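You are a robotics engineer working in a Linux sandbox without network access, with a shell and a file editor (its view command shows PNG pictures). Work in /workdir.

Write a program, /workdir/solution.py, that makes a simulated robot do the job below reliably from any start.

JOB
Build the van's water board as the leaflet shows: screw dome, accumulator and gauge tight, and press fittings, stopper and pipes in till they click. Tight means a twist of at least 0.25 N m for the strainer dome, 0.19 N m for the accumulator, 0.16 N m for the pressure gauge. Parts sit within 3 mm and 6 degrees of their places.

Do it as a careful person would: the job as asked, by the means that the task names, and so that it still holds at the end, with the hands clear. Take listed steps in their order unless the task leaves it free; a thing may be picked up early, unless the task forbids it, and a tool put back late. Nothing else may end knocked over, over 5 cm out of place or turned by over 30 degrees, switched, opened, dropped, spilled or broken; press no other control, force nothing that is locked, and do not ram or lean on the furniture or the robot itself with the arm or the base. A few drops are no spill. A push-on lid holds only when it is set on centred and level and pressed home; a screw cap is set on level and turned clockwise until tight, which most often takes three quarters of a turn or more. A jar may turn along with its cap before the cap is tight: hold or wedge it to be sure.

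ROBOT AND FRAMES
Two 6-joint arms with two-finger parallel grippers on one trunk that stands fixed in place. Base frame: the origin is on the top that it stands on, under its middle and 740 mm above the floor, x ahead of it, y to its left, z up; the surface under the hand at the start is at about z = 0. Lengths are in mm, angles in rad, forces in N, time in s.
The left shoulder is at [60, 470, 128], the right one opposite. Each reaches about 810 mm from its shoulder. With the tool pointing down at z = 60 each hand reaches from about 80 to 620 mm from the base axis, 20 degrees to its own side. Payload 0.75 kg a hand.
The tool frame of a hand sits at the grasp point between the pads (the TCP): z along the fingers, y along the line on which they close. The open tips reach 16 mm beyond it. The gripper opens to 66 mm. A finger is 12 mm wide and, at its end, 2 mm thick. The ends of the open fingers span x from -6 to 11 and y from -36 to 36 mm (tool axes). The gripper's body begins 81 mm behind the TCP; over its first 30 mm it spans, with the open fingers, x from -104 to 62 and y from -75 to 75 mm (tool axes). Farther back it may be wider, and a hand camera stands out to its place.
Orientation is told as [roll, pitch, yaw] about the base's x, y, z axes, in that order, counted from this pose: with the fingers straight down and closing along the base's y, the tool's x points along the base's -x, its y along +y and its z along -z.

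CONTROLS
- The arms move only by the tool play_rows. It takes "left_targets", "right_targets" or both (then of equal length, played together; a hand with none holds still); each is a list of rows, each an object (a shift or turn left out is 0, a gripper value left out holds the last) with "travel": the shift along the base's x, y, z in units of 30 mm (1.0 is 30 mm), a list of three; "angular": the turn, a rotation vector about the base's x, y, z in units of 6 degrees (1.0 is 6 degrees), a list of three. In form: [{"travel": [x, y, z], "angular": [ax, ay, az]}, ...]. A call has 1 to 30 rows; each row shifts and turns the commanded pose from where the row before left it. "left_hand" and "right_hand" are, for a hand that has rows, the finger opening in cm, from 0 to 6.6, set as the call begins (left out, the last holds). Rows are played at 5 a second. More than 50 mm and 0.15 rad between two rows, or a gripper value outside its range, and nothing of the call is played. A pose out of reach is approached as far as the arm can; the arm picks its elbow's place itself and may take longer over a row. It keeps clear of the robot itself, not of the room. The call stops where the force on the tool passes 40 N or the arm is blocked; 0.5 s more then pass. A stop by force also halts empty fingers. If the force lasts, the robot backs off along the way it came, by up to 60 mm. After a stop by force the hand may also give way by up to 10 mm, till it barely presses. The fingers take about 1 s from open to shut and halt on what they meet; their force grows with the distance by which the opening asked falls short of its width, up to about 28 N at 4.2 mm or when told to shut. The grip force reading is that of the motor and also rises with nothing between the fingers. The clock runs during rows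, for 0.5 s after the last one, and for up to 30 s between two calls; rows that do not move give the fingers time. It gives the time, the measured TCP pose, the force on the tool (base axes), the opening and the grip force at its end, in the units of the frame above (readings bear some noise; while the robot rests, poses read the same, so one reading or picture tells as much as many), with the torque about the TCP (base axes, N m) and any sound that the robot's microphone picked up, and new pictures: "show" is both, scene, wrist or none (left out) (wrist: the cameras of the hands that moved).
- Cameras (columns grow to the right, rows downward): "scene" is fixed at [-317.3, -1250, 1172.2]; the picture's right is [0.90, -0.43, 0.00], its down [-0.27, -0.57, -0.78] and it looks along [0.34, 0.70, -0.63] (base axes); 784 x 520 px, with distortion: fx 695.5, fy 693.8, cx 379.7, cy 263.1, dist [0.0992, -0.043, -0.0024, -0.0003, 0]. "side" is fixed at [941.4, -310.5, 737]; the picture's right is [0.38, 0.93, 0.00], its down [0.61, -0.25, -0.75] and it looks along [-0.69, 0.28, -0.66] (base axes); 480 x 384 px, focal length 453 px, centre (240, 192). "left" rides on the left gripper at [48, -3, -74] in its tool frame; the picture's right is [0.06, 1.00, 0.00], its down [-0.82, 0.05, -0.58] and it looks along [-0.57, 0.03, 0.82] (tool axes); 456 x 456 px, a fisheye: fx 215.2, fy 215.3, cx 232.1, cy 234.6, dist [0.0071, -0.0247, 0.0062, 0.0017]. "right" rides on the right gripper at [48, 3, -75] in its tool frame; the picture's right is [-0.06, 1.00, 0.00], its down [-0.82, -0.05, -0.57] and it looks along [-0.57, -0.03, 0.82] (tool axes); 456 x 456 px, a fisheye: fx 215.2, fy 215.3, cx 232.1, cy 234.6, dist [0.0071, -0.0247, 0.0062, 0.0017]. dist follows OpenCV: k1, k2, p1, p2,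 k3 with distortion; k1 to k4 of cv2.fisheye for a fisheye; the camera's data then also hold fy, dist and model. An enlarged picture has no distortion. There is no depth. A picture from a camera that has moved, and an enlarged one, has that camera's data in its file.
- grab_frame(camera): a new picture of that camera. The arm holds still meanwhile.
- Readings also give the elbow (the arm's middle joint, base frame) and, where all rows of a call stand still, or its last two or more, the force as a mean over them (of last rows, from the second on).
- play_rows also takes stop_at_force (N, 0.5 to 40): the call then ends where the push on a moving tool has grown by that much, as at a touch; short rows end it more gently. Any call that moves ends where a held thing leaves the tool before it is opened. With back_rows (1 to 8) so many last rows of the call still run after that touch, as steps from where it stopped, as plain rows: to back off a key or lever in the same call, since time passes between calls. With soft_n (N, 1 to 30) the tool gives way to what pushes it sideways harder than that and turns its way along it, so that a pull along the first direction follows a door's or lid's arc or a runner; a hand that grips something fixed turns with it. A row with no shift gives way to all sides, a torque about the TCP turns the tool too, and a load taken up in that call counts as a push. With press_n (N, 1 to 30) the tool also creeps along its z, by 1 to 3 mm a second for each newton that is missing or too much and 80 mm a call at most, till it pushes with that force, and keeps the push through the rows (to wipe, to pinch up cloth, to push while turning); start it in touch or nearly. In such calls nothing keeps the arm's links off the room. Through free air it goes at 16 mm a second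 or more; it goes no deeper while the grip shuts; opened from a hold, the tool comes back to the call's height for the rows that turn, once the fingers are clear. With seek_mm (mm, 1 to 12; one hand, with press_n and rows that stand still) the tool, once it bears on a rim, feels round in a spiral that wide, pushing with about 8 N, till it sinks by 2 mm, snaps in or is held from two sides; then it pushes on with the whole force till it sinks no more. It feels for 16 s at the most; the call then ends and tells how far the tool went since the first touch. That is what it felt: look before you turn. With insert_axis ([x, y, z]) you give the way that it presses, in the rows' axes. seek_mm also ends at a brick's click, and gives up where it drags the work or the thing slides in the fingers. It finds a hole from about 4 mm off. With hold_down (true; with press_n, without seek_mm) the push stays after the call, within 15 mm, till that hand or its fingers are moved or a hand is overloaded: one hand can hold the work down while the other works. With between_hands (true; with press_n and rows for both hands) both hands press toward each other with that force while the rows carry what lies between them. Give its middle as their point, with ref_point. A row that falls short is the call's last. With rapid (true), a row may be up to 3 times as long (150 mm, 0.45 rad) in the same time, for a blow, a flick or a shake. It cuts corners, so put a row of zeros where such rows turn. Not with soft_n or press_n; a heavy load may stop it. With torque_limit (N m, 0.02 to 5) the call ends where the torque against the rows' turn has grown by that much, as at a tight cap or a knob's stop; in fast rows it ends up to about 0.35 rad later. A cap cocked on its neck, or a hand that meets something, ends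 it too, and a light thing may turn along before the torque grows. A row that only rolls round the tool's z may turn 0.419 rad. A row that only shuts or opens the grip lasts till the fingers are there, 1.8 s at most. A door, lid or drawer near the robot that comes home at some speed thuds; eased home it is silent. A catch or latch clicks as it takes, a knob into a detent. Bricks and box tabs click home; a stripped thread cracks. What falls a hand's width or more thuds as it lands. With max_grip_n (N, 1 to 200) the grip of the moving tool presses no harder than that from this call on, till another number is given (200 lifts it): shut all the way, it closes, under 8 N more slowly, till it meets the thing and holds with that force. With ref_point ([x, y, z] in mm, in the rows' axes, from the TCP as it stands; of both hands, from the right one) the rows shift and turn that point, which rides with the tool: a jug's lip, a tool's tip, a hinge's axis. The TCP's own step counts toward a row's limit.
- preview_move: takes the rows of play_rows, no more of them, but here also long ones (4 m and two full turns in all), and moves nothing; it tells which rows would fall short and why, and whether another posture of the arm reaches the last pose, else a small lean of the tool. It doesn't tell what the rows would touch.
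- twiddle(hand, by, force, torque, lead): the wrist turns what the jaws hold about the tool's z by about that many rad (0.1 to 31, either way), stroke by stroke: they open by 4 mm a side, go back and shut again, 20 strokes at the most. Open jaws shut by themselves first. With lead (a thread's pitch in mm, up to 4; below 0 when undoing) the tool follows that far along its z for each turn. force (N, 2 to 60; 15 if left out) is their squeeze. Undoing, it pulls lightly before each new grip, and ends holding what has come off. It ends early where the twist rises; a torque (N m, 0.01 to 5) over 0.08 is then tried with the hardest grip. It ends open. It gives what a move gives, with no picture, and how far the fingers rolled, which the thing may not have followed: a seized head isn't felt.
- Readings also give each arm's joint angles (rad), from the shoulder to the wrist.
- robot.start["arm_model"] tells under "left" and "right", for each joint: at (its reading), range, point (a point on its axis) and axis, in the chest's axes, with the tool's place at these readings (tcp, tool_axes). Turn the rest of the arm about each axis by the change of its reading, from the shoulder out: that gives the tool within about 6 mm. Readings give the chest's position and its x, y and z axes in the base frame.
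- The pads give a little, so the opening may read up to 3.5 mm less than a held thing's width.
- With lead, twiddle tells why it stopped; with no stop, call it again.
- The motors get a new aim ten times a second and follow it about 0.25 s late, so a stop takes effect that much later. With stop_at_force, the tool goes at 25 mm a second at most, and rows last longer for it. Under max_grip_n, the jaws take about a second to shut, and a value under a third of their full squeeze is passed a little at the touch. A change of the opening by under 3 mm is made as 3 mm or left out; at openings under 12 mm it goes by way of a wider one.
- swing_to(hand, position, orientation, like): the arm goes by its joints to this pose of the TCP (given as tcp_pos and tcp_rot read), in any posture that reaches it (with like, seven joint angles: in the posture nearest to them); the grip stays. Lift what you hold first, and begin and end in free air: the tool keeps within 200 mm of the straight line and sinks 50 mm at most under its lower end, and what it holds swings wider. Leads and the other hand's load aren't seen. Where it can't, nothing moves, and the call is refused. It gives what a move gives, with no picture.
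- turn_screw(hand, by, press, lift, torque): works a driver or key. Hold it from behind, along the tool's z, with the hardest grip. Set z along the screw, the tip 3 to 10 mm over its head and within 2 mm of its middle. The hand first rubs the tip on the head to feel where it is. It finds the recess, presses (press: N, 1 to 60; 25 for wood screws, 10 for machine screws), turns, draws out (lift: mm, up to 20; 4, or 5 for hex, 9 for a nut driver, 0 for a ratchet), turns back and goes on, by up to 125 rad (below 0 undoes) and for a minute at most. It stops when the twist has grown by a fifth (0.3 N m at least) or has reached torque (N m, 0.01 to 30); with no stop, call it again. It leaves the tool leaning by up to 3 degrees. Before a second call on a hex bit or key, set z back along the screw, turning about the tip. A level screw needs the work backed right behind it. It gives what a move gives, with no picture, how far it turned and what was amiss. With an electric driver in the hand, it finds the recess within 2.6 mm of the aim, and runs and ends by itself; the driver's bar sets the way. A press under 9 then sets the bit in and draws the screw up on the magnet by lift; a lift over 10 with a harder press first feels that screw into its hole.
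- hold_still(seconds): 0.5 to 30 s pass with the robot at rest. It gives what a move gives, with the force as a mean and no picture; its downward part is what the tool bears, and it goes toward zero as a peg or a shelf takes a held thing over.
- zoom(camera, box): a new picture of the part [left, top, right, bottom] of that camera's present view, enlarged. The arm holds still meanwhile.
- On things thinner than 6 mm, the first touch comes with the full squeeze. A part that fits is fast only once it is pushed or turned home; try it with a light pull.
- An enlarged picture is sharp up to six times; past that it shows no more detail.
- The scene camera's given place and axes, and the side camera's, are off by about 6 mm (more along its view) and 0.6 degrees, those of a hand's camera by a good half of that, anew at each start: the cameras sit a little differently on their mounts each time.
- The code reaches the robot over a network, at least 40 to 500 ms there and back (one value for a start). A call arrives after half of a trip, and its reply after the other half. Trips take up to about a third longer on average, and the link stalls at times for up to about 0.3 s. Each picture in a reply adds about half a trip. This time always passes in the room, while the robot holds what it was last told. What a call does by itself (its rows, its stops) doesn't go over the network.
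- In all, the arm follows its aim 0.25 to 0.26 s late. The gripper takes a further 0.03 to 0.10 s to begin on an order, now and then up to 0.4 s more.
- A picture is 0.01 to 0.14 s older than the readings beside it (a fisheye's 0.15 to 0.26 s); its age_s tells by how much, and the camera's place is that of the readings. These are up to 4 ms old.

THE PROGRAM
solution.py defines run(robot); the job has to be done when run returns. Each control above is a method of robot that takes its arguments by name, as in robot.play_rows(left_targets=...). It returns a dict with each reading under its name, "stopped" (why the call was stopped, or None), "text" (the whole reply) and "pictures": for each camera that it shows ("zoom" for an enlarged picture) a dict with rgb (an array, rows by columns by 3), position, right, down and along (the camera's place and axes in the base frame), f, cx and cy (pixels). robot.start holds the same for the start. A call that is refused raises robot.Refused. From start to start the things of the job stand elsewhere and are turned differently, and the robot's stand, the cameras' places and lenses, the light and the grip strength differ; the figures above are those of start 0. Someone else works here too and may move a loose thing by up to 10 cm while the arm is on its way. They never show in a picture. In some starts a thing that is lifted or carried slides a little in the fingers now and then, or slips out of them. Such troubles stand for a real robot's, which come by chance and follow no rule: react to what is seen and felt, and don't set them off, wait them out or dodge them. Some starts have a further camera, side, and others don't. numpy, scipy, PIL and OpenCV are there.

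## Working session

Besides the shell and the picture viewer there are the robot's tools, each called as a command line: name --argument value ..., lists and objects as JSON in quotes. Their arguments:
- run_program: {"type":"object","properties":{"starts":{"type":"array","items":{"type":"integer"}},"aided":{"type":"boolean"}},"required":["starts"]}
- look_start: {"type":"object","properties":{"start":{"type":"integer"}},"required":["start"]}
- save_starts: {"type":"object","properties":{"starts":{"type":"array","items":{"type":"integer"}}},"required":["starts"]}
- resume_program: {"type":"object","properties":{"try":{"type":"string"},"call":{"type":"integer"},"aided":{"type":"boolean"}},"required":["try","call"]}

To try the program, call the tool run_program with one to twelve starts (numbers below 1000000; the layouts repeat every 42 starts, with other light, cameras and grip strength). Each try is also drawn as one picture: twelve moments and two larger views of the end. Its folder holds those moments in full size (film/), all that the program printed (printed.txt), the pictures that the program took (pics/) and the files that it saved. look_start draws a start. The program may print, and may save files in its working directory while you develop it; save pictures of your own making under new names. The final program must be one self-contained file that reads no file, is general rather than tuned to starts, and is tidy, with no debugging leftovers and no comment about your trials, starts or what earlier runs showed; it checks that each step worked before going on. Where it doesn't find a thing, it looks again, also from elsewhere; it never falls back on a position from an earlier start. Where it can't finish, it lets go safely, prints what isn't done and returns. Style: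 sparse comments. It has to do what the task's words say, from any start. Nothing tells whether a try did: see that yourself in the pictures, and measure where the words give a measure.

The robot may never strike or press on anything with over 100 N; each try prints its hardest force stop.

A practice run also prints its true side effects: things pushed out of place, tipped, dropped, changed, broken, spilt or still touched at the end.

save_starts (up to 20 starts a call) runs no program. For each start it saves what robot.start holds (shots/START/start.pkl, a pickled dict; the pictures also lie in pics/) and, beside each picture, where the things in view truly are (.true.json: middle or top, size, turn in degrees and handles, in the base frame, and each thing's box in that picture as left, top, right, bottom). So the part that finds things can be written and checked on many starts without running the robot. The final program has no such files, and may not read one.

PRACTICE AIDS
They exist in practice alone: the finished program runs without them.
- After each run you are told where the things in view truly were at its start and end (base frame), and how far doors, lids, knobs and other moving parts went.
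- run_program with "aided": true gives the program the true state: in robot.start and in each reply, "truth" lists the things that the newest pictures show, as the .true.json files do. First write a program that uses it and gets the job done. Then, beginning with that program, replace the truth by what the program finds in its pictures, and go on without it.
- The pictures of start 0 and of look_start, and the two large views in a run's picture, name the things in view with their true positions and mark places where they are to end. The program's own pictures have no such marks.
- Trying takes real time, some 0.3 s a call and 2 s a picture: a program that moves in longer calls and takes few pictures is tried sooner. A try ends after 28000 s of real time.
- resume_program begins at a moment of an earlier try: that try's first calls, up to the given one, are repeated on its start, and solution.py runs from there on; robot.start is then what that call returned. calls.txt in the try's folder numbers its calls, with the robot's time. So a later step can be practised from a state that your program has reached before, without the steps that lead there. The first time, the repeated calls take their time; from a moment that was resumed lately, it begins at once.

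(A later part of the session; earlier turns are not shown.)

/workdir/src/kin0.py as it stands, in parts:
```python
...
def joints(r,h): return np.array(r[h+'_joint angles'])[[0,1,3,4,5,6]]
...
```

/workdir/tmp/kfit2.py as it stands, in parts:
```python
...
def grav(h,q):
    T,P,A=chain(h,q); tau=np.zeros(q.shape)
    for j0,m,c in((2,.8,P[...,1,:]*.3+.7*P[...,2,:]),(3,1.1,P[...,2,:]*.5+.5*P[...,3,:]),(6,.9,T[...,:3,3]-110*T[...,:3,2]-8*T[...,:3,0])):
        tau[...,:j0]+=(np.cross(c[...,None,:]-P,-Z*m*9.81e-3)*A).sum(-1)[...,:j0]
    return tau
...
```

```bash
cd /workdir && cat src/10_base.py src/20_shapes.py src/30_view.py
```

```text
"""Builds the van's water board. Lengths in mm, angles in rad; the world frame is that of the kit board."""
import itertools

import cv2
import numpy as np
from scipy.optimize import least_squares
from scipy.spatial import ConvexHull
from scipy.spatial.transform import Rotation

# ---------------------------------------------------------------- geometry

X, Y, Z = np.eye(3)


def unit(v):
    v = np.asarray(v, float)
    return v / (np.linalg.norm(v, axis=-1, keepdims=True) + 1e-12)


def norm(v):
    return np.linalg.norm(v, axis=-1)


def angle(a, b):
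    return np.arccos(np.clip(np.sum(unit(a) * unit(b), -1), -1, 1))


def rot(v):
    return Rotation.from_rotvec(np.array(v, float)).as_matrix()


def rotvec(R):
    return Rotation.from_matrix(R).as_rotvec()


def spin(axis, a):
    """Rotation matrices about one coordinate axis (0, 1 or 2)."""
    a = np.asarray(a, float)
    i, j = (axis + 1) % 3, (axis + 2) % 3
    R = np.zeros(a.shape + (3, 3))
    R[..., axis, axis] = 1
    R[..., i, i] = R[..., j, j] = np.cos(a)
    R[..., j, i] = np.sin(a)
    R[..., i, j] = -np.sin(a)
    return R


def between(a, b):
    """The shortest rotation that takes direction a to direction b."""
    axis = np.cross(a, b)
    if norm(axis) < 1e-9:
        axis = np.cross(a, X if abs(unit(a)[0]) < 0.9 else Y)
    return rot(unit(axis) * angle(a, b))


def pose(R, p):
    R, p = np.asarray(R, float), np.asarray(p, float)
    T = np.zeros(np.broadcast_shapes(R.shape[:-2], p.shape[:-1]) + (4, 4))
    T[..., :3, :3], T[..., :3, 3], T[..., 3, 3] = R, p, 1
    return T


def at(p, axis=Z):
    return pose(between(Z, np.asarray(axis, float)), p)


def shifted(T, d):
    return pose(T[..., :3, :3], T[..., :3, 3] + d)


def nudged(T, d):
    """T shifted by d[:3] and turned about its own origin by the rotation vector d[3:]."""
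    return pose(rot(d[..., 3:]) @ T[..., :3, :3], T[..., :3, 3] + d[..., :3])


def gap(A, B):
    """The nudge that takes pose B to pose A."""
    turn = A[..., :3, :3] @ np.swapaxes(B[..., :3, :3], -1, -2)
    return np.concatenate([A[..., :3, 3] - B[..., :3, 3], rotvec(turn)], -1)


def inv(T):
    return np.linalg.inv(T)


def apply(T, P):
    return np.asarray(P, float) @ np.swapaxes(T[..., :3, :3], -1, -2) + (
        T[:3, 3] if T.ndim == 2 else T[..., None, :3, 3])


# ---------------------------------------------------------------- shapes

def lit(colour, normal_z):
    return np.asarray(colour, float) * (0.68 + 0.32 * np.asarray(normal_z))[..., None]


def segment(a, b, step=1.0):
    n = max(int(norm(b - a) / step), 1)
    t = (np.arange(n)[:, None] + 0.5) / n
    return a + t * (b - a), np.tile((b - a) / n, (n, 1))


class Hull:
    """A convex polyhedron. Holes are (x, y, radius) in its top; blur is how unsharp its edges are, in mm."""

    def __init__(self, points, colour, holes=(), blur=0.0, T=None):
        self.points = np.asarray(points, float)
        self.colour, self.holes, self.blur = colour, holes, blur
        self.T = np.eye(4) if T is None else T
        planes = ConvexHull(self.points).equations
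        self.planes = planes[np.unique(planes.round(4), axis=0, return_index=True)[1]]
        on = np.abs(self.points @ self.planes[:, :3].T + self.planes[:, 3]) < 1e-3
        lines = [segment(self.points[i], self.points[j])
                 for i, j in itertools.combinations(range(len(on)), 2) if (on[i] & on[j]).sum() > 1]
        self.lines = [np.concatenate(part) for part in zip(*lines)]
        self.middle = self.points.mean(0)
        self.reach = norm(self.points - self.middle).max()

    def edges(self, eye):
        return self.lines

    def cast(self, eye, rays):
        speed = rays @ self.planes[:, :3].T
        t = -(self.planes[:, :3] @ eye + self.planes[:, 3]) / np.where(np.abs(speed) < 1e-12, 1e-12, speed)
        entry = np.where(speed < -1e-12, t, -np.inf)
        face, depth = entry.argmax(1), entry.max(1)
        hit = (depth > 0) & (depth < np.where(speed < -1e-12, np.inf, t).min(1))
        spot = eye + rays * np.where(hit, depth, 0)[:, None]
        for x, y, radius in self.holes:
            hit &= np.hypot(spot[:, 0] - x, spot[:, 1] - y) > radius
        return np.where(hit, depth, np.inf), self.planes[face, :3], np.tile(self.colour, (len(rays), 1))

    def distance(self, P):
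        beyond = P @ self.planes[:, :3].T + self.planes[:, 3]
        return beyond.max(-1)


class Box(Hull):
    def __init__(self, xs, ys, zs, colour, **more):
        super().__init__(list(itertools.product(xs, ys, zs)), colour, **more)
        self.half = np.ptp(self.points, axis=0) / 2

    def distance(self, P):
        beyond = np.abs(P - self.middle) - self.half
        return norm(np.maximum(beyond, 0)) + np.minimum(beyond.max(-1), 0)


class Lathe:
    """A body turned about its z. The profile lists (radius, z, colour of the face that ends there),
    and runs outward along the underside, up the outside and inward over the top."""

    def __init__(self, profile, T=None, blur=0.0):
        self.r, self.z = np.array([p[:2] for p in profile], float).T
        self.colours = np.array([p[2] for p in profile[1:]], float)
        self.T, self.blur = T, blur
        self.normals = unit(np.c_[np.diff(self.z), -np.diff(self.r)])
        self.middle = Z * (self.z.min() + self.z.max()) / 2
        self.reach = np.hypot(self.r, self.z - self.middle[2]).max()

    def edges(self, eye):
        lines = []
        for r, z in zip(self.r, self.z):
            if r > 0:
                n = int(12 * r) + 8
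                a = np.arange(n) * 2 * np.pi / n
                lines.append((np.c_[r * np.cos(a), r * np.sin(a), np.full(n, z)],
                              np.c_[-np.sin(a), np.cos(a), np.zeros(n)] * 2 * np.pi * r / n))
        for r0, z0, r1, z1 in zip(self.r, self.z, self.r[1:], self.z[1:]):
            if z0 != z1:
                c = (r0 - (r1 - r0) / (z1 - z0) * (z0 - eye[2])) / (np.hypot(eye[0], eye[1]) + 1e-9)
                for sign in (1, -1) if abs(c) < 1 else ():
                    out = spin(2, np.arctan2(eye[1], eye[0]) + sign * np.arccos(c)) @ X
                    lines.append(segment(out * r0 + Z * z0, out * r1 + Z * z1, 0.5))
        return [np.concatenate(part) for part in zip(*lines)]

    def cast(self, eye, rays):
        nr, nz = self.normals.T
        level = nr * self.r[:-1] + nz * self.z[:-1] - nz * eye[2]
        rise = rays[:, 2:] * nz
        a = nr ** 2 * (rays[:, :2] ** 2).sum(1)[:, None] - rise ** 2
        b = nr ** 2 * (rays[:, :2] @ eye[:2])[:, None] + level * rise
        c = nr ** 2 * (eye[:2] @ eye[:2]) - level ** 2
        root = np.where(nr == 0, 0, b * b - a * c)
        a = np.where(np.abs(a) < 1e-12, 1e-12, a)
        length = np.hypot(np.diff(self.r), np.diff(self.z))
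        depths = np.full(a.shape, np.inf)
        for sign in (1, -1):
            t = (sign * np.sqrt(np.maximum(root, 0)) - b) / a
            dr = np.hypot(eye[0] + t * rays[:, :1], eye[1] + t * rays[:, 1:2]) - self.r[:-1]
            dz = eye[2] + t * rays[:, 2:] - self.z[:-1]
            along = dz * nr - dr * nz
            hit = (root >= 0) & (t > 0) & (along >= 0) & (along <= length) & (np.abs(dr * nr + dz * nz) < 1e-3)
            depths = np.minimum(depths, np.where(hit, t, np.inf))
        face, depth = depths.argmin(1), depths.min(1)
        out = unit(eye[:2] + rays[:, :2] * np.minimum(depth, 1e6)[:, None])
        return depth, np.c_[out * nr[face, None], nz[face]], self.colours[face]

    def distance(self, P):
        dr = np.hypot(P[..., :1], P[..., 1:2]) - self.r[:-1]
        dz = P[..., 2:] - self.z[:-1]
        er, ez = np.diff(self.r), np.diff(self.z)
        t = np.clip((dr * er + dz * ez) / (er ** 2 + ez ** 2), 0, 1)
        crossings = ((dz > 0) != (dz > ez)) & (dr < dz * er / np.where(ez == 0, 1, ez))
        return np.hypot(dr - t * er, dz - t * ez).min(-1) * np.where(crossings.sum(-1) % 2, -1, 1)


def cast(solids, eye, rays):
    """Depth, colour and index of the solid that each ray meets first."""
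    depth, colour, owner = np.full(len(rays), np.inf), np.zeros((len(rays), 3)), np.full(len(rays), -1)
    for k, solid in enumerate(solids):
        to_middle = apply(solid.T, solid.middle) - eye
        ahead = np.maximum(rays @ to_middle, 0)
        near = np.flatnonzero(to_middle @ to_middle - ahead ** 2 <= solid.reach ** 2)
        if len(near):
            R = solid.T[:3, :3]
            d, normal, paint = solid.cast((eye - solid.T[:3, 3]) @ R, rays[near] @ R)
            first = d < depth[near]
            near = near[first]
            depth[near], colour[near], owner[near] = d[first], lit(paint[first], normal[first] @ R[2]), k
    return depth, colour, owner


# ---------------------------------------------------------------- pictures

class View:
    """A picture with its lens and the camera's pose T (columns: right, down, along, position)."""

    def __init__(self, picture):
        self.rgb = np.asarray(picture["rgb"], np.float32)
        self.focal = np.array([picture["f"], picture.get("fy", picture["f"])], float)
        self.centre = np.array([picture["cx"], picture["cy"]], float) - PIXEL_ORIGIN
        self.dist = picture.get("dist")
        self.fisheye = picture.get("model") == "fisheye"
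        axes = np.array([picture["right"], picture["down"], picture["along"]], float).T
        self.T = pose(Rotation.from_matrix(axes).as_matrix(), picture["position"])
        self.usable = np.ones(self.rgb.shape[:2], np.float32)
        if self.fisheye:
            rows, columns = np.indices(self.usable.shape)
            self.usable *= np.hypot(columns - self.centre[0], rows - self.centre[1]) < FISHEYE_RIM * self.focal[0]

    @property
    def eye(self):
        return self.T[:3, 3]

    def bend(self, t):
        k = self.dist
        return 1 + t * t * (k[0] + t * t * (k[1] + t * t * (k[2] + t * t * k[3])))

    def distort(self, ab):
        if self.dist is None:
            return ab
        k1, k2, p1, p2, k3 = self.dist
        a, b = ab[..., 0], ab[..., 1]
        rr = a * a + b * b
        scale = 1 + rr * (k1 + rr * (k2 + rr * k3))
        return np.stack([a * scale + 2 * p1 * a * b + p2 * (rr + 2 * a * a),
                         b * scale + p1 * (rr + 2 * b * b) + 2 * p2 * a * b], -1)

    def lens(self, P):
        """Pixels of points given in the camera's frame."""
        if self.fisheye:
            r = np.hypot(P[..., :1], P[..., 1:2]) + 1e-9
            t = np.minimum(np.arctan2(r, P[..., 2:]), 1.5)
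            return self.centre + self.focal * P[..., :2] * (t * self.bend(t) / r)
        ab = P[..., :2] / np.maximum(P[..., 2:], 1e-3)
        return self.centre + self.focal * self.distort(ab if self.dist is None else np.clip(ab, -1.3, 1.3))

    def project(self, P):
        return self.lens((P - self.eye) @ self.T[:3, :3])

    def rays(self, uv):
        seen = (np.asarray(uv, float) - self.centre) / self.focal
        if self.fisheye:
            t = r = norm(seen)[..., None] + 1e-9
            for _ in range(6):
                t = r / self.bend(np.minimum(t, 1.3))
            local = np.concatenate([seen / r * np.sin(t), np.cos(t)], -1)
        else:
            ab = seen
            for _ in range(8):
                ab = ab + seen - self.distort(ab)
            local = unit(np.concatenate([ab, np.ones_like(ab[..., :1])], -1))
        return local @ self.T[:3, :3].T


def sample(image, uv, how=cv2.INTER_LINEAR):
    flat = np.asarray(uv, np.float32).reshape(-1, 2)
    padded = np.zeros((len(flat) // 1024 + 1, 1024, 2), np.float32)
    padded.reshape(-1, 2)[:len(flat)] = flat
    values = cv2.remap(image, padded, None, how).reshape((-1,) + image.shape[2:])
    return values[:len(flat)].reshape(np.shape(uv)[:-1] + image.shape[2:])


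class Edges:
    """Points on the edges of some solids that a view should show, and where its picture has them."""

    def __init__(self, view, solids, scene, search, spacing=3.0, contrast=22.0):
        self.view = view
        points, steps, owner = [], [], []
        for k, solid in enumerate(solids):
            p, step = solid.edges(apply(inv(solid.T), view.eye))
            points.append(apply(solid.T, p))
            steps.append(step @ solid.T[:3, :3].T)
            owner.append(np.full(len(p), k))
        points, steps, owner = map(np.concatenate, (points, steps, owner))
        uv = view.project(points)
        along = view.project(points + steps) - uv
        run = np.cumsum(np.minimum(norm(along), spacing)) // spacing
        keep = np.flatnonzero((np.diff(run, prepend=0) > 0) & (sample(view.usable, uv) > 0.99))
        points, owner, uv, along = points[keep], owner[keep], uv[keep], unit(along[keep])
        normal = along[:, ::-1] * [1, -1]

        sides = uv[:, None] + normal[:, None] * np.array([-1.6, -0.06, 0.06, 1.6])[:, None]
        depth, colour, _ = cast(scene, view.eye, view.rays(sides.reshape(-1, 2)))
        depth, colour = depth.reshape(-1, 4), colour.reshape(-1, 4, 3)
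        step = colour[:, 2] - colour[:, 1]
        clutter = norm(colour[:, 1] - colour[:, 0]) + norm(colour[:, 3] - colour[:, 2])
        distance = norm(points - view.eye)
        good = (depth[:, 1:3].max(1) > distance - 0.5) & (depth.min(1) > 0.8 * distance - 5)
        good &= (norm(step) > contrast) & (clutter < 0.6 * norm(step)) & np.isfinite(depth).all(1)
        self.points, self.owner, self.normal = points[good], owner[good], normal[good]
        self.source = keep[good]
        blur = np.array([s.blur for s in solids])[self.owner] * view.focal[0] / distance[good]
        self.sigma = np.hypot(0.3, blur)
        self.match(uv[good], along[good], colour[good, 0], colour[good, 3], search)

    def match(self, uv, along, before, after, search):
        offsets = np.arange(-search - 2, search + 2.1, 0.5)
        line = uv[:, None] + self.normal[:, None] * offsets[:, None]
        profile = sum(sample(self.view.rgb, line + k * along[:, None], cv2.INTER_CUBIC) for k in (-1, 0, 1)) / 3
        usable = sample(self.view.usable, line) > 0.99
        step = after - before
        size = norm(step)[:, None]
        level = np.einsum("nsc,nc->ns", profile, unit(step))
        slope = level[:, 5:-3] - level[:, 3:-5] + 0.5 * (level[:, 6:-2] - level[:, 2:-6])
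        wrong = norm(profile[:, :-8] - before[:, None]) ** 2 + norm(profile[:, 8:] - after[:, None]) ** 2
        score = np.minimum(slope / size, 0.6) / (1 + wrong / (60 + 0.3 * size) ** 2)
        score *= (usable[:, :-8] & usable[:, 8:]) * (1 - 0.3 * (offsets[4:-4] / search) ** 2)
        peak = (slope[:, 1:-1] >= slope[:, :-2]) & (slope[:, 1:-1] > slope[:, 2:]) & (slope[:, 1:-1] > 8)
        score = np.where(peak, score[:, 1:-1], 0)
        rows, best = np.arange(len(uv)), score.argmax(1)
        a, b, c = (slope[rows, best + k] for k in range(3))
        shift = offsets[5:-5][best] + 0.25 * np.clip((a - c) / np.minimum(a - 2 * b + c, -1e-6), -1, 1)
        self.seen = uv + self.normal * shift[:, None]
        self.weight = np.clip(score[rows, best] * 4 - 0.15, 0, 1)

    def error(self, points=None):
        uv = self.view.project(self.points if points is None else points)
        return np.sum((uv - self.seen) * self.normal, -1)

    def gradient(self, points, pivot):
        """Change of the error as the points shift and turn about the pivot."""
        by_shift = ((self.error(points + 0.01 * np.eye(3)[:, None]) - self.error(points)) / 0.01).T
        return np.c_[by_shift, np.cross(points - pivot, by_shift)]

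    def trust(self, error, scale):
        return self.weight / self.sigma ** 2 / (1 + (error / np.hypot(scale, self.sigma)) ** 2) ** 2


def locate_camera(view, solids, scene, prior, searches):
    """Fits view.T to the solids' edges. Gives the share of edges found and the fit's information matrix."""
    first = view.T
    for search in searches:
        edges = Edges(view, solids, scene, search, spacing=4.0)
        if len(edges.points) < 30:
            return 0.0, np.zeros((6, 6))
        for scale in np.geomspace(search * 0.7, max(search * 0.15, 0.6), 6):
            error, J = edges.error(), -edges.gradient(edges.points, view.eye)
            weighted = J.T * edges.trust(error, scale) * EDGE_WORTH
            step = np.linalg.solve(weighted @ J + prior, -weighted @ error - prior @ gap(view.T, first))
            view.T = nudged(view.T, step)
    found = (np.abs(edges.error()) < 0.6 + edges.sigma) & (edges.weight > 0)
    view.edges = edges
    return found.mean(), weighted @ J
```

```bash
cd /workdir && cat src/kin0.py tmp/geo.py tmp/kfit2.py tmp/mont.py
```

```text
import numpy as np, pickle, time
from scipy.spatial.transform import Rotation
SIDE={'left':1.0,'right':-1.0}
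DOWN=np.diag([-1.0,1.0,-1.0])
def rot(v): return Rotation.from_rotvec(np.asarray(v,float)).as_matrix()
def rotvec(R): return Rotation.from_matrix(R).as_rotvec()
def rx(a): return rot([a,0,0])
def ry(a): return rot([0,a,0])
def rz(a): return rot([0,0,a])
def pose(R,p):
    T=np.eye(4); T[:3,:3]=R; T[:3,3]=p; return T
def read_pose(r,h):
    return pose(Rotation.from_euler('xyz',r[h+'_tcp_rot']).as_matrix()@DOWN,r[h+'_tcp_pos'])
def joints(r,h): return np.array(r[h+'_joint angles'])[[0,1,3,4,5,6]]
TOOL=np.array([[0,0,1.],[0,1,0],[-1,0,0]])
def fk(h,q):
    s=-SIDE[h]
    p=np.array([60,470*SIDE[h],128.0]); R=rz(s*q[0])@ry(q[1])
    p=p+R@[59.55,0,300]; R=R@ry(q[2]-np.pi/2)
    p=p+R@[300,0,0]; R=R@rx(s*q[3])@ry(q[4])@rx(s*q[5])
    return pose(R@TOOL,p+R@[199.8,0,0])
def tool(az,tilt,roll=0):
    return rz(az)@ry(-tilt)@DOWN@rz(roll)
def project(p,X):
    X=np.asarray(X,float); d=X-np.asarray(p['position'])
    x=d@np.asarray(p['right']); y=d@np.asarray(p['down']); z=d@np.asarray(p['along'])
    fx=p['f']; fy=p.get('fy',fx); k=p.get('dist')
    if p.get('model')=='fisheye':
        r=np.hypot(x,y)+1e-9; t=np.arctan2(r,z); t2=t*t
        td=t*(1+t2*(k[0]+t2*(k[1]+t2*(k[2]+t2*k[3]))))
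        a,b=x*td/r,y*td/r
    else:
        a,b=x/z,y/z
        if k is not None:
            r2=a*a+b*b; s=1+r2*(k[0]+r2*(k[1]+r2*k[4]))
            a,b=a*s+2*k[2]*a*b+k[3]*(r2+2*a*a), b*s+k[2]*(r2+2*b*b)+2*k[3]*a*b
    return np.stack([p['cx']+fx*a,p['cy']+fy*b],-1)
class Mover:
    def __init__(s,robot):
        s.robot=robot; s.cmd={h:read_pose(robot.start,h) for h in SIDE}; s.last=robot.start
    def go(s,step=35,**kw):
        goals={h:kw.pop(h) for h in SIDE if h in kw}
        d={h:(T[:3,3]-s.cmd[h][:3,3],rotvec(T[:3,:3]@s.cmd[h][:3,:3].T)) for h,T in goals.items()}
        n=int(max(max(np.linalg.norm(a)/step,np.linalg.norm(b)/0.13) for a,b in d.values()))+1
        for h,(a,b) in d.items():
            kw[h+'_targets']=[{'travel':list(a/n/30),'angular':list(np.degrees(b)/n/6)}]*n+[{'travel':[0,0,0]}]*3
            s.cmd[h]=goals[h]
        s.last=s.robot.play_rows(**kw)
        if s.last['stopped'] or 'out of reach' in s.last['text']: print(s.last['stopped'],[l for l in s.last['text'].split('\n') if 'reach' in l])
        return s.last
QLO=np.array([-3.05,-1.81,0.27,-3.05,-1.83,-3.05]); QHI=np.array([3.05,1.22,3.1,3.05,2.19,3.05])
UP=np.hypot(59.55,300); BEND=np.arctan2(59.55,300)
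def ik(h,T):
    s=-SIDE[h]; w=T[:3,3]-199.8*T[:3,2]-[60,470*SIDE[h],128]
    az=np.arctan2(w[1],w[0]); r=np.hypot(w[0],w[1])
    c=(w@w-UP**2-300**2)/(2*UP*300)
    if abs(c)>1: return None
    e=np.arccos(c); q1=np.arctan2(r,w[2])-np.arctan2(300*np.sin(e),UP+300*c)-BEND; q2=e+BEND
    M=(rz(az)@ry(q1+q2-np.pi/2)).T@T[:3,:3]@TOOL.T
    q=np.array([s*az,q1,q2,s*np.arctan2(M[1,0],-M[2,0]),np.arccos(M[0,0]),s*np.arctan2(M[0,1],M[0,2])])
    return q if np.all(q>QLO) and np.all(q<QHI) else None
def jgo(m,**kw):
    goals={h:kw.pop(h) for h in SIDE if h in kw}
    if not hasattr(m,'q'): m.q={h:ik(h,m.cmd[h]) for h in SIDE}
    still=kw.pop('still',3)
    n=1
    while True:
        rows={}
        for h,q in goals.items():
            P=[m.cmd[h]]+[fk(h,m.q[h]+(q-m.q[h])*(k+1)/n) for k in range(n)]
            rows[h]=[(B[:3,3]-A[:3,3],rotvec(B[:3,:3]@A[:3,:3].T)) for A,B in zip(P,P[1:])]
        w=max(max(np.linalg.norm(a)/45,np.linalg.norm(b)/0.145) for r in rows.values() for a,b in r)
        if w<=1: break
        n=max(n+1,int(n*w))
    rows={h:[{'travel':list(a/30),'angular':list(np.degrees(b)/6)} for a,b in r]+[{'travel':[0,0,0]}]*still for h,r in rows.items()}
    for k in range(0,n+still,30):
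        k2=dict(kw)
        if k+30<n+still: k2.pop('show',None)
        m.last=m.robot.play_rows(**{h+'_targets':r[k:k+30] for h,r in rows.items()},**k2)
        if m.last['stopped'] or 'out of reach' in m.last['text']: print(m.last['stopped'],[l for l in m.last['text'].split('\n') if 'reach' in l])
    for h,q in goals.items(): m.q[h]=q; m.cmd[h]=fk(h,q)
    return m.last
import sys,pickle,time; sys.path[:0]=['/workdir/tmp','/workdir/src']
for f in ('10_base','20_shapes','30_view'): exec(open(f'/workdir/src/{f}.py').read())
from mont import montage
np.set_printoptions(linewidth=200,suppress=True)
PIXEL_ORIGIN=0.5; FISHEYE_RIM=1.085; EDGE_WORTH=0.1
TABLE,MAT,WOOD,GREY,WHITE,BLACK,BRASS,DARK=(165,163,162),(105,120,140),(205,158,110),(150,149,150),(232,228,220),(62,60,60),(205,160,62),(35,35,35)
BLUE,GREEN,RED=(55,90,175),(55,135,75),(205,55,55)
P0=dict(bx0=190,bx1=470,by0=-430,by1=430,bz=9,lx0=387,lx1=433,ly0=225,ly1=380,rz=29,lh0=250,lh1=355,lhx=410,lr0=10,lr1=7.5,px0=365,px1=395,py0=-390,py1=-210,fx0=250,fx1=280,fy0=-413,fy1=-197,fhx=265,fh0=-215,fhd=60,fr=7,
 wx0=250,wx1=430,wy0=-160,wy1=160,wz=24,kx0=277,kx1=309,ky0=-136,ky1=136,kz=54,hx=293,hy=0,hd=72,hr=6.3,ax=382.5,ay=0,az=56,aR=17,ar=9.3,gx=382.5,gy=-105,gz=56,gR=12,gr=6.8,sx=382.5,sy=107,sz=62,sz1=52,sR=28,sN=21,sr=16,
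 tz=38,tr=6,tx=382.5,ty=-149,cx0=268,cx1=274,cw=20,r0=309,r1=342,ry0=220,ry1=280,rw=2.5)
def hole(x,y,z,r,depth,col,ch=1.0,wall=DARK):
    return Lathe([(r+ch,0),(r,-ch,col),(r,-depth,wall),(0,-depth,np.array(wall)*.68)],at([x,y,z]))
def build(p):
    g=type('g',(),p); S={}
    S['table']=Box((-100,720),(-680,680),(-20,0),TABLE)
    S['board']=Box((g.bx0,g.bx1),(g.by0,g.by1),(0,g.bz-.02),(130,105,85),blur=.3)
    S['mat']=Box((g.bx0,g.bx1),(g.by0,g.by1),(g.bz-.02,g.bz),MAT,blur=.3)
    H=[(g.lhx,g.lh0,g.lr0),(g.lhx,g.lh1,g.lr1)]; F=[(g.fhx,g.fh0-g.fhd*i,g.fr) for i in range(4)]; K=[(g.hx,g.hy+g.hd*(i-1.5),g.hr) for i in range(4)]
    w=lambda H:[(x,y,r+1) for x,y,r in H]
    S['rackL']=Box((g.lx0,g.lx1),(g.ly0,g.ly1),(g.bz,g.rz),WHITE,holes=w(H))
    S['rackP']=Box((g.px0,g.px1),(g.py0,g.py1),(g.bz,g.rz),WHITE)
    S['rackF']=Box((g.fx0,g.fx1),(g.fy0,g.fy1),(g.bz,g.rz),WHITE,holes=w(F))
    for i,(x,y,r) in enumerate(H+F): S[f'rh{i}']=hole(x,y,g.rz,r,19,WHITE,wall=(120,115,110))
    S['plate']=Box((g.wx0,g.wx1),(g.wy0,g.wy1),(g.bz,g.wz),WOOD,blur=.8)
    S['block']=Box((g.kx0,g.kx1),(g.ky0,g.ky1),(g.wz,g.kz),GREY,holes=w(K))
    for i,(x,y,r) in enumerate(K):
        S[f'port{i}']=hole(x,y,g.kz,r,16,GREY,wall=(60,60,60))
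        S[f'bar{i}']=Box((g.cx0,g.cx1),(y-g.cw,y+g.cw),(g.wz,g.wz+.02),[BLACK,RED,GREEN,BLUE][i],blur=.2)
    for n,x,y,z,R,r in(('bossA',g.ax,g.ay,g.az,g.aR,g.ar),('bossG',g.gx,g.gy,g.gz,g.gR,g.gr)):
        S[n]=Lathe([(R,g.wz),(R,z,(225,150,30)),(r+1,z,BRASS),(r,z-1,BRASS),(r,z-14,(130,75,10)),(0,z-14,(110,70,10))],at([x,y,0]),blur=.3)
    S['head']=Lathe([(g.sR,g.wz),(g.sR,g.sz1,BLACK),(g.sN,g.sz1,BLACK),(g.sN,g.sz,(50,50,50)),(g.sr,g.sz,(75,73,73)),(g.sr,g.sz-10,(25,25,25)),(0,g.sz-10,BLACK)],at([g.sx,g.sy,0]),blur=.2)
    S['tube']=Lathe([(0,-138),(g.tr,-138,WHITE),(g.tr,160,WHITE),(0,160,WHITE)],at([g.tx,0,g.tz],Y),blur=.5)
    S['tube2']=Lathe([(g.tr,305),(g.tr,370,WHITE)],at([0,g.ty,g.tz],X),blur=.5)
    for i,x in enumerate((g.r0,g.r1)): S[f'rail{i}']=Box((x-g.rw,x+g.rw),(g.ry0,g.ry1),(g.bz,g.bz+8),WHITE,blur=.5)
    return S
def draw(view,edges_list,scale=2):
    im=cv2.resize(np.clip(view.rgb,0,255).astype(np.uint8),None,fx=scale,fy=scale,interpolation=cv2.INTER_CUBIC)
    for e in edges_list:
        for (u,v),er,w in zip(view.project(e.points),e.error(),e.weight):
            c=(255,0,0) if w<=0 else (0,255,0) if abs(er)<.8 else (255,0,255)
            cv2.circle(im,(int(((u+.5)*scale-.5)*16),int(((v+.5)*scale-.5)*16)),12,c,-1,cv2.LINE_AA,4)
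    return im
def coarse(view,scene,spread,rng=np.random.default_rng(0)):
    uv=np.stack(np.meshgrid(np.arange(3,456,7.),np.arange(3,456,7.)),-1).reshape(-1,2); uv=uv[norm(uv-view.centre)<235]
    rays=view.rays(uv); d,c,o=cast(scene,view.eye,rays); ok=np.isfinite(d); P=view.eye+rays[ok]*d[ok,None]; c=c[ok]
    ok=(P[:,0]>130)&(P[:,0]<500)&(abs(P[:,1])<480); P,c=P[ok],c[ok]
    if len(P)<50: return
    def feat(c):
        l=np.log(c+10.); return np.stack([l.mean(-1)*1.2,(l[...,0]-l[...,2])*2,(l[...,1]-l.mean(-1))*3],-1).astype(np.float32)
    F=np.dstack([feat(cv2.GaussianBlur(view.rgb,(0,0),2)),view.usable]); f=feat(c)
    mean=np.zeros(6); cov=np.diag(np.array(spread,float)**2)
    for it in range(9):
        D=rng.multivariate_normal(mean,cov,150); D[0]=mean
        s=sample(F,view.lens(apply(inv(nudged(view.T,D)),P))); u=s[...,3]>.99; e=s[...,:3]-f
        e-=((e*u[...,None]).sum(1)/(u.sum(1)[:,None]+1))[:,None]
        sc=((1/(1+(e**2).sum(-1)/.09))*u).sum(1)/(u.sum(1)+30)
        b=D[np.argsort(-sc)[:20]]; cov=.7*(b-mean).T@(b-mean)/20+.15*cov; mean=b.mean(0)
    view.T=nudged(view.T,mean)
def balance(view,scene):
    uv=np.stack(np.meshgrid(np.arange(3,456,9.),np.arange(3,456,9.)),-1).reshape(-1,2); uv=uv[sample(view.usable,uv)>.99]
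    rays=view.rays(uv); d,c,o=cast(scene,view.eye,rays); P=view.eye+rays*np.minimum(d,1e4)[:,None]; ok=(P[:,0]>130)&(P[:,0]<500)&(abs(P[:,1])<480)&np.isfinite(d)
    if ok.sum()>20: view.rgb*=np.median(c[ok]/(sample(view.rgb,uv[ok])+1),0).astype(np.float32)
P0.update({k:round(v*10)/10 for k,v in pickle.load(open('/workdir/tmp/P1.pkl','rb')).items()})
from geo import *
import kin0
D=pickle.load(open('tmp/kin.pkl','rb'))
def chain(h,q):
    s=-kin0.SIDE[h]; p0=np.array([60,-470*s,128.])+0*q[...,:3]
    R0=spin(2,s*q[...,0]); R1=R0@spin(1,q[...,1]); p1=p0+R1@[59.55,0,300]; R2=R1@spin(1,q[...,2]-np.pi/2); p2=p1+R2@[300,0,0]
    R3=R2@spin(0,s*q[...,3]); R4=R3@spin(1,q[...,4]); R5=R4@spin(0,s*q[...,5]); T=pose(R5@kin0.TOOL,p2+R5@[199.8,0,0])
    return T,np.stack([p0,p0,p1,p2,p2,p2],-2),np.stack([s*R0[...,2],R0[...,1],R1[...,1],s*R2[...,0],R3[...,1],s*R4[...,0]],-2)
def grav(h,q):
    T,P,A=chain(h,q); tau=np.zeros(q.shape)
    for j0,m,c in((2,.8,P[...,1,:]*.3+.7*P[...,2,:]),(3,1.1,P[...,2,:]*.5+.5*P[...,3,:]),(6,.9,T[...,:3,3]-110*T[...,:3,2]-8*T[...,:3,0])):
        tau[...,:j0]+=(np.cross(c[...,None,:]-P,-Z*m*9.81e-3)*A).sum(-1)[...,:j0]
    return tau
def data(s,h):
    d=[o for o in D if o['s']==s and o['h']==h and o['share']>.65 and np.sqrt(np.trace(np.linalg.inv(o['info']+1e-9*np.eye(6))[:3,:3]))<1.5]
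    M=np.array([kin0.read_pose(o['r'],h) for o in d]); q=np.array([kin0.joints(o['r'],h) for o in d])
    T=shifted(np.array([o['T'] for o in d]),Y*d[0]['y0']); T0=shifted(np.array([o['T0'] for o in d]),Y*d[0]['y0'])
    return d,M,q,T,T0
if __name__=='__main__':
  for s in (4,5,8,12,20,39):
    for h in ('left','right'):
        d,M,q,T,T0=data(s,h); mount=(inv(M)@T0)
        F=chain(h,q)[0]; tau=grav(h,q); dirn=np.array([np.sign(o['qc']-o['qp']) for o in d])
        def res(x,mode):
            dq=x[:6]+tau*np.r_[0,x[12:17]]*(mode>0)+np.tanh(tau/.05)*np.r_[0,0,0,x[17:19],0]*(mode>1)+dirn*x[19:25]*(mode>2)
            P=shifted(chain(h,q+dq)[0],x[25:28])@nudged(np.eye(4),x[6:12])@inv(F)@T0
            g=gap(T@inv(mount),P@inv(mount))
            return np.r_[(g*[1,1,1,300,300,300]).ravel(),x*np.r_[[10]*6,.1,.1,.1,30,30,30,[10]*13,.1,.1,.1]]
        for mode in (0,1,3):
            r=least_squares(res,np.zeros(28),args=(mode,),loss='soft_l1',x_scale='jac'); e=r.fun[:-28].reshape(-1,6)/[1,1,1,.3,.3,.3]
            print(s,h,len(d),mode,e.std(0).round(1),end=' ')
        x=r.x; print('\n   off',(x[:6]*1e3).round(0),'mount',x[6:9].round(1),(x[9:12]*1e3).round(0),'flex',(x[12:17]*1e3).round(0),'bl',(x[17:25]*1e3).round(0),'base',x[25:].round(1))
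def calib(s,h):
    d,M,q,T,T0=data(s,h); mount=(inv(M)@T0); F=chain(h,q)[0]
    def res(x):
        P=shifted(chain(h,q+x[:6])[0],x[12:15])@nudged(np.eye(4),x[6:12])@inv(F)@T0
        return np.r_[(gap(T@inv(mount),P@inv(mount))*[1,1,1,300,300,300]).ravel(),x*np.r_[[10]*6,.1,.1,.1,30,30,30,.1,.1,.1]]
    x=least_squares(res,np.zeros(15),loss='soft_l1',x_scale='jac').x
    m=nudged(mount[0],gap(mount,mount[0]).mean(0))
    return x,nudged(np.eye(4),x[6:12])@m,d[0]['y0']
import numpy as np, cv2
from PIL import Image
def montage(ims,cols,path='/workdir/tmp/a.png',labels=None,scale=1.0):
    ims=[np.ascontiguousarray(i if i.ndim==3 else np.dstack([i]*3)).astype(np.uint8) for i in ims]
    if scale!=1: ims=[cv2.resize(i,None,fx=scale,fy=scale,interpolation=cv2.INTER_AREA if scale<1 else cv2.INTER_CUBIC) for i in ims]
    h=max(i.shape[0] for i in ims); w=max(i.shape[1] for i in ims); rows=(len(ims)+cols-1)//cols
    W=np.zeros((h*rows,w*cols,3),np.uint8)
    for k,i in enumerate(ims):
        i=i.copy()
        if labels: cv2.putText(i,str(labels[k]),(4,16),0,0.5,(255,0,255),1,cv2.LINE_AA)
        W[h*(k//cols):h*(k//cols)+i.shape[0],w*(k%cols):w*(k%cols)+i.shape[1]]=i
    Image.fromarray(W).save(path)
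```

View /workdir/start0/pics/000_side.png

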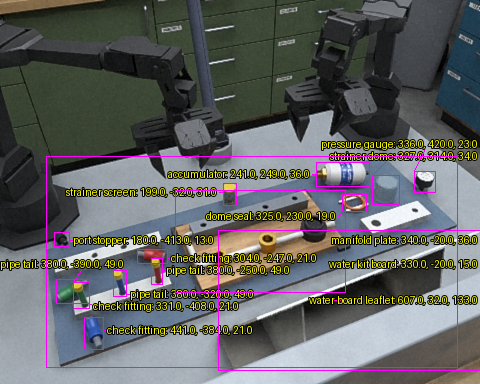

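View /workdir/start0/pics/000_scene.png

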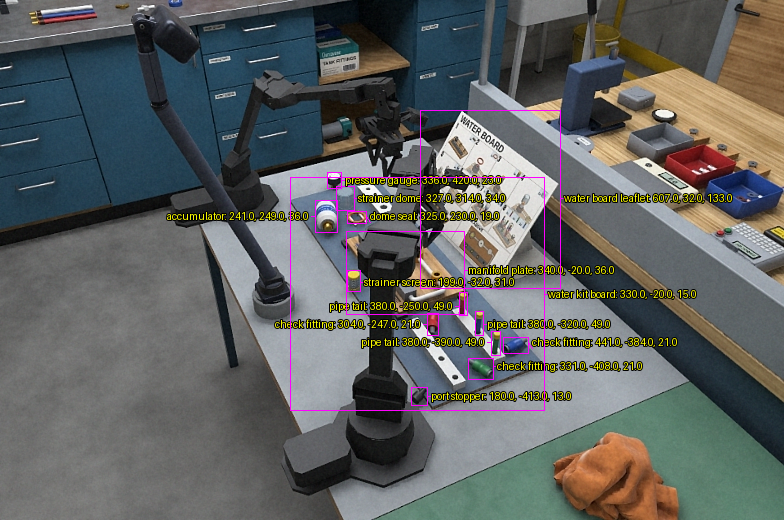

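```bash
cd /workdir && cat > tmp/lay.py <<'E'
import json,glob,pickle,numpy as np
L={}
for s in range(42):
    seen={}
    for f in sorted(glob.glob(f'/workdir/shots/{s}/pics/*.true.json')):
        d=json.load(open(f)); d=d if isinstance(d,list) else d.get('things',d)
        for t in d: seen[(t['name'],tuple(t['centre']))]=t
    L[s]=list(seen.values())
pickle.dump(L,open('/workdir/tmp/lay.pkl','wb'))
print(L[0])
E
python tmp/lay.py; ls shots/0/pics runs runs/007_start4
```

```text
[{'name': 'dome seal', 'centre': [325.0, 230.0, 19.0], 'size': [54.0, 54.0, 4.0], 'yaw': -90.0, 'tilt': 0, 'foot_top_z': [17.0, 21.0], 'box': [342, 194, 366, 211]}, {'name': 'strainer screen', 'centre': [199.0, -32.0, 31.0], 'size': [30.0, 30.0, 44.0], 'yaw': 141.0, 'tilt': 0, 'foot_top_z': [9.0, 53.0], 'box': [223, 183, 236, 205]}, {'name': 'strainer dome', 'centre': [327.0, 314.0, 34.0], 'size': [52.0, 52.0, 50.0], 'yaw': -34.0, 'tilt': 0, 'foot_top_z': [9.0, 59.0], 'box': [372, 175, 399, 204]}, {'name': 'accumulator', 'centre': [241.0, 249.0, 36.0], 'size': [56.0, 56.0, 129.0], 'yaw': -14.0, 'tilt': 92, 'foot_top_z': [-3.0, 75.0], 'box': [316, 162, 369, 186]}, {'name': 'pressure gauge', 'centre': [336.0, 420.0, 23.0], 'size': [42.0, 42.0, 46.0], 'yaw': -108.0, 'tilt': 0, 'foot_top_z': [0.0, 46.0], 'box': [414, 171, 435, 192]}, {'name': 'check fitting', 'centre': [441.0, -384.0, 21.0], 'size': [24.0, 24.0, 60.0], 'yaw': -84.0, 'tilt': 90, 'foot_top_z': [4.0, 38.0], 'box': [84, 317, 103, 349]}, {'name': 'pipe tail', 'centre': [380.0, -320.0, 49.0], 'size': [15.0, 15.0, 80.0], 'yaw': -90.0, 'tilt': 0, 'foot_top_z': [9.0, 89.0], 'box': [113, 270, 126, 296]}, {'name': 'check fitting', 'centre': [331.0, -408.0, 21.0], 'size': [24.0, 24.0, 60.0], 'yaw': -161.0, 'tilt': 90, 'foot_top_z': [4.0, 38.0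], 'box': [56, 279, 89, 303]}, {'name': 'pipe tail', 'centre': [380.0, -390.0, 49.0], 'size': [15.0, 15.0, 80.0], 'yaw': -90.0, 'tilt': 0, 'foot_top_z': [9.0, 89.0], 'box': [73, 282, 89, 308]}, {'name': 'check fitting', 'centre': [304.0, -247.0, 21.0], 'size': [24.0, 24.0, 60.0], 'yaw': 148.0, 'tilt': 90, 'foot_top_z': [5.0, 37.0], 'box': [137, 249, 167, 263]}, {'name': 'pipe tail', 'centre': [380.0, -250.0, 49.0], 'size': [15.0, 15.0, 80.0], 'yaw': -90.0, 'tilt': 0, 'foot_top_z': [9.0, 89.0], 'box': [151, 258, 162, 284]}, {'name': 'port stopper', 'centre': [180.0, -413.0, 13.0], 'size': [22.0, 22.0, 36.0], 'yaw': 103.0, 'tilt': 99, 'foot_top_z': [-5.0, 31.0], 'box': [54, 232, 69, 246]}, {'name': 'manifold plate', 'centre': [340.0, -20.0, 36.0], 'size': [320.0, 180.0, 53.0], 'yaw': -90.0, 'tilt': 0, 'foot_top_z': [9.0, 62.0], 'box': [175, 190, 345, 292]}, {'name': 'water kit board', 'centre': [330.0, -20.0, 15.0], 'size': [860.0, 280.0, 29.0], 'yaw': -90.0, 'tilt': 0, 'foot_top_z': [0.0, 29.0], 'box': [46, 156, 457, 367]}, {'name': 'water board leaflet', 'centre': [607.0, 32.0, 133.0], 'size': [420.0, 193.0, 265.0], 'yaw': -89.0, 'tilt': 0, 'foot_top_z': [0.0, 265.0], 'box': [218, 230, 480, 370]}]
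runs:
004_start0
005_start0
006_start38
006_start39
006_start5
007_start12
007_start20
007_start39
007_start4
007_start5
007_start8
008_start5
009_start5
010_start5

runs/007_start4:
calls.txt
film
film.png
log.pkl
pics
printed.txt
solution.py

shots/0/pics:
000_left.json
000_left.png
000_left.true.json
000_right.json
000_right.png
000_right.true.json
000_scene.json
000_scene.png
000_scene.true.json
000_side.json
000_side.png
000_side.true.json
```

```bash
cd /workdir && cat > tmp/db.py <<'E'
import sys; sys.path[:0]=['tmp','src']
import pickle,numpy as np,kin0
from kfit2 import grav
np.set_printoptions(linewidth=200,suppress=True,precision=1)
for s in (4,5,8,12,20,39):
    truth,log=pickle.load(open(f'runs/007_start{s}/log.pkl','rb'))
    for h in ('left','right'):
        L=[(qc[h],kin0.joints(r,h)) for qc,r in log if qc and h in qc and 'out of reach' not in r['text']]
        qc=np.array([a for a,b in L]); q=np.array([b for a,b in L])
        d=np.diff(qc,axis=0); e=(qc-q)[1:]*1e3; tau=grav(h,q)[1:]
        out=[]
        for j in range(6):
            ok=abs(d[:,j])>.08
            A=np.c_[np.sign(d[ok,j]),tau[ok,j]]
            c=np.linalg.lstsq(A,e[ok,j],rcond=1e-6)[0]
            out.append('b%5.1f g%6.1f s%4.1f'%(c[0],c[1],(A@c-e[ok,j]).std()))
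        print(s,h[0],' | '.join(out))
    t=2*np.pi/4096; print(np.abs(q/t-np.round(q/t)).max(0)*t*1e3)
E
python tmp/db.py
```

```text
4 l b  4.0 g   0.0 s10.0 | b  0.5 g  -1.3 s17.9 | b -5.2 g   3.2 s25.2 | b  7.4 g  13.7 s19.8 | b-16.9 g -42.4 s25.5 | b  6.2 g -37.9 s22.4
4 r b  6.5 g   0.0 s 8.7 | b  6.3 g  -1.6 s15.9 | b  2.8 g   1.9 s20.7 | b  1.9 g  24.0 s13.2 | b -3.1 g   3.1 s21.0 | b  4.5 g-164.8 s11.7
[0.8 0.8 0.8 0.7 0.8 0.8]
5 l b  3.7 g   0.0 s13.3 | b  3.7 g  -0.8 s15.6 | b  2.7 g   2.0 s19.3 | b  6.9 g  24.0 s21.6 | b  2.3 g  -1.0 s21.6 | b  1.8 g  97.6 s24.0
5 r b  0.2 g   0.0 s 9.0 | b  7.1 g  -1.3 s10.8 | b  0.5 g   1.6 s15.6 | b  3.5 g  14.0 s20.4 | b -5.3 g -18.9 s14.9 | b -0.1 g-390.3 s15.8
[0.8 0.7 0.8 0.8 0.7 0.7]
8 l b -0.2 g   0.0 s10.5 | b 11.6 g  -0.3 s12.0 | b 14.0 g   2.0 s18.5 | b  3.3 g  11.5 s14.6 | b  6.1 g  -6.1 s22.6 | b  4.5 g-485.1 s13.3
8 r b  3.7 g   0.0 s 6.5 | b  4.9 g  -0.1 s11.7 | b  3.3 g   0.1 s15.8 | b -0.7 g  -1.5 s13.8 | b -9.8 g -28.3 s16.7 | b  4.8 g-195.0 s10.9
[0.8 0.7 0.7 0.8 0.8 0.8]
12 l b  5.8 g   0.0 s11.0 | b  7.9 g  -0.9 s15.6 | b  6.9 g   4.5 s18.9 | b  2.5 g -10.7 s19.5 | b  1.1 g -33.9 s23.8 | b  1.9 g-571.2 s19.1
12 r b -0.7 g   0.0 s 8.5 | b 10.7 g  -1.1 s11.0 | b  8.1 g  -1.2 s16.9 | b  2.6 g  18.3 s12.8 | b  6.7 g  19.2 s12.6 | b  1.6 g -30.8 s12.8
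[0.7 0.7 0.7 0.8 0.8 0.7]
20 l b  6.6 g   0.0 s 8.2 | b  5.4 g  -1.0 s11.4 | b  3.9 g   2.0 s13.5 | b  0.2 g  -1.9 s13.6 | b  1.7 g   0.8 s17.9 | b  1.9 g-135.9 s11.5
20 r b  3.4 g   0.0 s 8.3 | b  6.2 g  -1.8 s15.0 | b  1.2 g   4.0 s22.4 | b  4.7 g  12.9 s12.3 | b -8.4 g -58.2 s23.6 | b  2.4 g-135.4 s11.5
[0.7 0.8 0.7 0.8 0.8 0.8]
39 l b  3.2 g   0.0 s 9.9 | b  8.7 g  -0.2 s 9.4 | b  8.6 g   1.4 s13.7 | b  3.0 g  -0.5 s18.8 | b -4.9 g -58.9 s21.2 | b  1.1 g-629.8 s14.6
39 r b  5.1 g   0.0 s 8.7 | b 11.7 g  -2.3 s11.4 | b  6.2 g   3.4 s12.1 | b 10.5 g  22.2 s14.7 | b  6.1 g  -7.1 s16.8 | b  8.2 g 245.5 s13.1
[0.7 0.8 0.8 0.7 0.8 0.8]
```

```bash
cd /workdir && cat > tmp/lay2.py <<'E'
import pickle
L=pickle.load(open('/workdir/tmp/lay.pkl','rb'))
ab={'strainer screen':'S','strainer dome':'D','accumulator':'A','pressure gauge':'G','check fitting':'F','port stopper':'T'}
for s,l in L.items():
    y0=[t for t in l if t['name']=='water kit board'][0]['centre'][1]
    o=sorted((ab[t['name']],int(t['centre'][0]),int(t['centre'][1]-y0),t['tilt']) for t in l if t['name'] in ab)
    print(s,int(y0),' '.join(f'{a}{x},{y}'+(f'/{t}' if t and not (a=='F' and t==90) else '') for a,x,y,t in o))
E
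python tmp/lay2.py
```

```text
0 -20 A241,269/92 D327,334 F304,-227 F331,-388 F441,-364 G336,440 S199,-12 T180,-393/99
1 -20 A506,256/91 D233,360 F326,-375 F343,-329 F388,-421 G465,385 S370,416 T207,-110/90
2 -20 A246,263/92 D386,439/20 F300,-221 F342,-323 F440,-373 G455,310 S264,408 T205,-150/90
3 -20 A410,250 D252,397 F241,-423 F303,-212 F316,-321 G478,338 S200,235 T223,-376/90
4 -20 A410,250 D230,355 F309,-287 F398,-444/94 F422,-365 G306,373 S217,221 T291,-204/90
5 -20 A292,344/92 D202,383 F303,-344 F439,-387 F439,-223 G452,310 S492,419/90 T195,-257/90
6 -20 A100,270/92 D313,335 F202,-264 F258,-428 F440,-413 G469,278 S499,368/90 T415,-348/90
7 -20 A557,322/92 D293,393 F225,-130 F341,-419 F431,-266 G191,336 S367,417 T345,-316/90
8 -20 A597,274/92 D419,427 F138,-148 F211,-279 F440,-319 G365,250/55 S245,215 T171,-29/90
9 -20 A410,250 D303,427 F216,-43 F345,-397 F471,-251 G450,345 S209,115 T498,-329/90
10 -20 A410,250 D285,419 F296,-196 F416,-302 F465,-325/89 G194,331 S217,203 T214,18/90
11 -20 A406,542/92 D299,382 F171,-147/94 F234,-261 F420,-372 G160,353/90 S208,271 T334,-350/90
12 -70 A495,215/91 D176,296/15 F314,-275 F326,-370 F356,-415 G211,392 S163,185/90 T446,-251/90
13 -20 A560,299/92 D230,386 F194,-279 F341,-412 F486,-258 G329,470/90 S168,298/90 T413,-245/90
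14 -20 A586,283/92 D231,262 F211,-363 F310,-338 F439,-332 G233,373 S202,10 T202,-104/90
15 -20 A410,250 D205,340 F198,-227 F223,-413 F325,-414 G348,346 S249,456/90 T344,-224/90
16 -20 A109,76/92 D418,441/18 F158,-193 F301,-365 F487,-341/94 G220,239 S349,328 T210,-446/180
17 30 A65,89/90 D222,388 F200,-208 F204,-265 F221,-133 G360,363 S208,283 T289,-437/100
18 -20 A255,332/92 D483,384/16 F192,-343 F377,-435/109 F465,-363 G345,392 S198,221 T545,-212/90
19 -20 A599,410/92 D236,306 F130,-290 F447,-415 F480,-248/66 G220,391 S218,-30 T339,-281/90
20 30 A580,290/92 D320,356 F167,-315/94 F205,-291 F316,-195 G243,373 S168,42/90 T442,-275/90
21 -20 A311,357/92 D197,58 F207,-87 F427,-237 F460,-468 G193,177 S462,319 T323,-400/90
22 -20 A81,269/92 D224,254 F207,-105 F317,-350 F374,-420 G315,209 S206,-21 T242,-193/90
23 -20 A410,250 D330,361 F260,-497 F409,-462 F452,-294 G456,371 S197,134 T310,-367/90
24 -20 A249,237/92 D453,433/18 F211,-237 F223,-132 F330,-242 G310,417 S466,331 T209,-378/90
25 -20 A512,543/92 D179,186/18 F216,52 F311,-357 F459,-303 G254,263 S322,407 T227,-368/90
26 -20 A410,250 D422,425 F327,-424 F397,-431 F468,-413 G240,370 S191,11 T207,-204/90
27 -20 A210,328/92 D176,222/16 F177,-106/104 F307,-284 F518,-389 G270,207 S276,407 T476,-282/100
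28 -20 A201,374/92 D325,405 F217,-405 F359,-406 F425,-393 G569,275/59 S414,409 T209,-194/90
29 -20 A582,247/92 D197,40 F220,-108 F320,-261 F337,-383 G251,274 S414,420 T222,-295/90
30 -20 A220,226/92 D180,352/19 F208,-231 F289,-421 F446,-421 G303,418 S499,239/90 T458,-231/90
31 -70 A410,250 D239,232 F326,-230 F413,-407 F417,-250 G411,452/61 S283,416 T479,-230/99
32 -20 A611,186/92 D203,164 F220,72 F365,-452/94 F427,-286 G299,200 S157,-27/90 T224,-214/90
33 30 A200,154/91 D358,333 F295,-406 F321,-267 F440,-231 G526,308/180 S256,421 T452,-290/90
34 -20 A616,305/92 D220,330 F197,-185 F214,-381 F327,-261 G370,409 S294,414 T337,-361/90
35 -20 A410,250 D248,360 F212,-288 F316,-307 F340,-407 G359,361 S498,395/90 T132,-33/90
36 30 A410,250 D248,350 F193,-280 F301,-341 F346,-338 G208,117 S219,189 T459,-335/90
37 -20 A410,250 D244,245 F200,-220 F464,-387 F464,-224 G199,172 S202,399 T512,-340/90
38 -20 A178,84/103 D309,405 F191,-93/88 F214,-168 F341,-252 G450,394 S282,329 T272,-441/98
39 -20 A252,442/103 D343,422 F359,-406 F449,-476 F495,-257/93 G497,360/60 S260,211 T496,-387/180
40 -20 A196,81/91 D342,339 F317,-245 F441,-235 F450,-327 G498,300/60 S198,334 T202,-132/90
41 -20 A240,322/92 D303,415 F196,-207/89 F209,-116 F243,-422 G203,125 S204,16 T450,-372/90
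```

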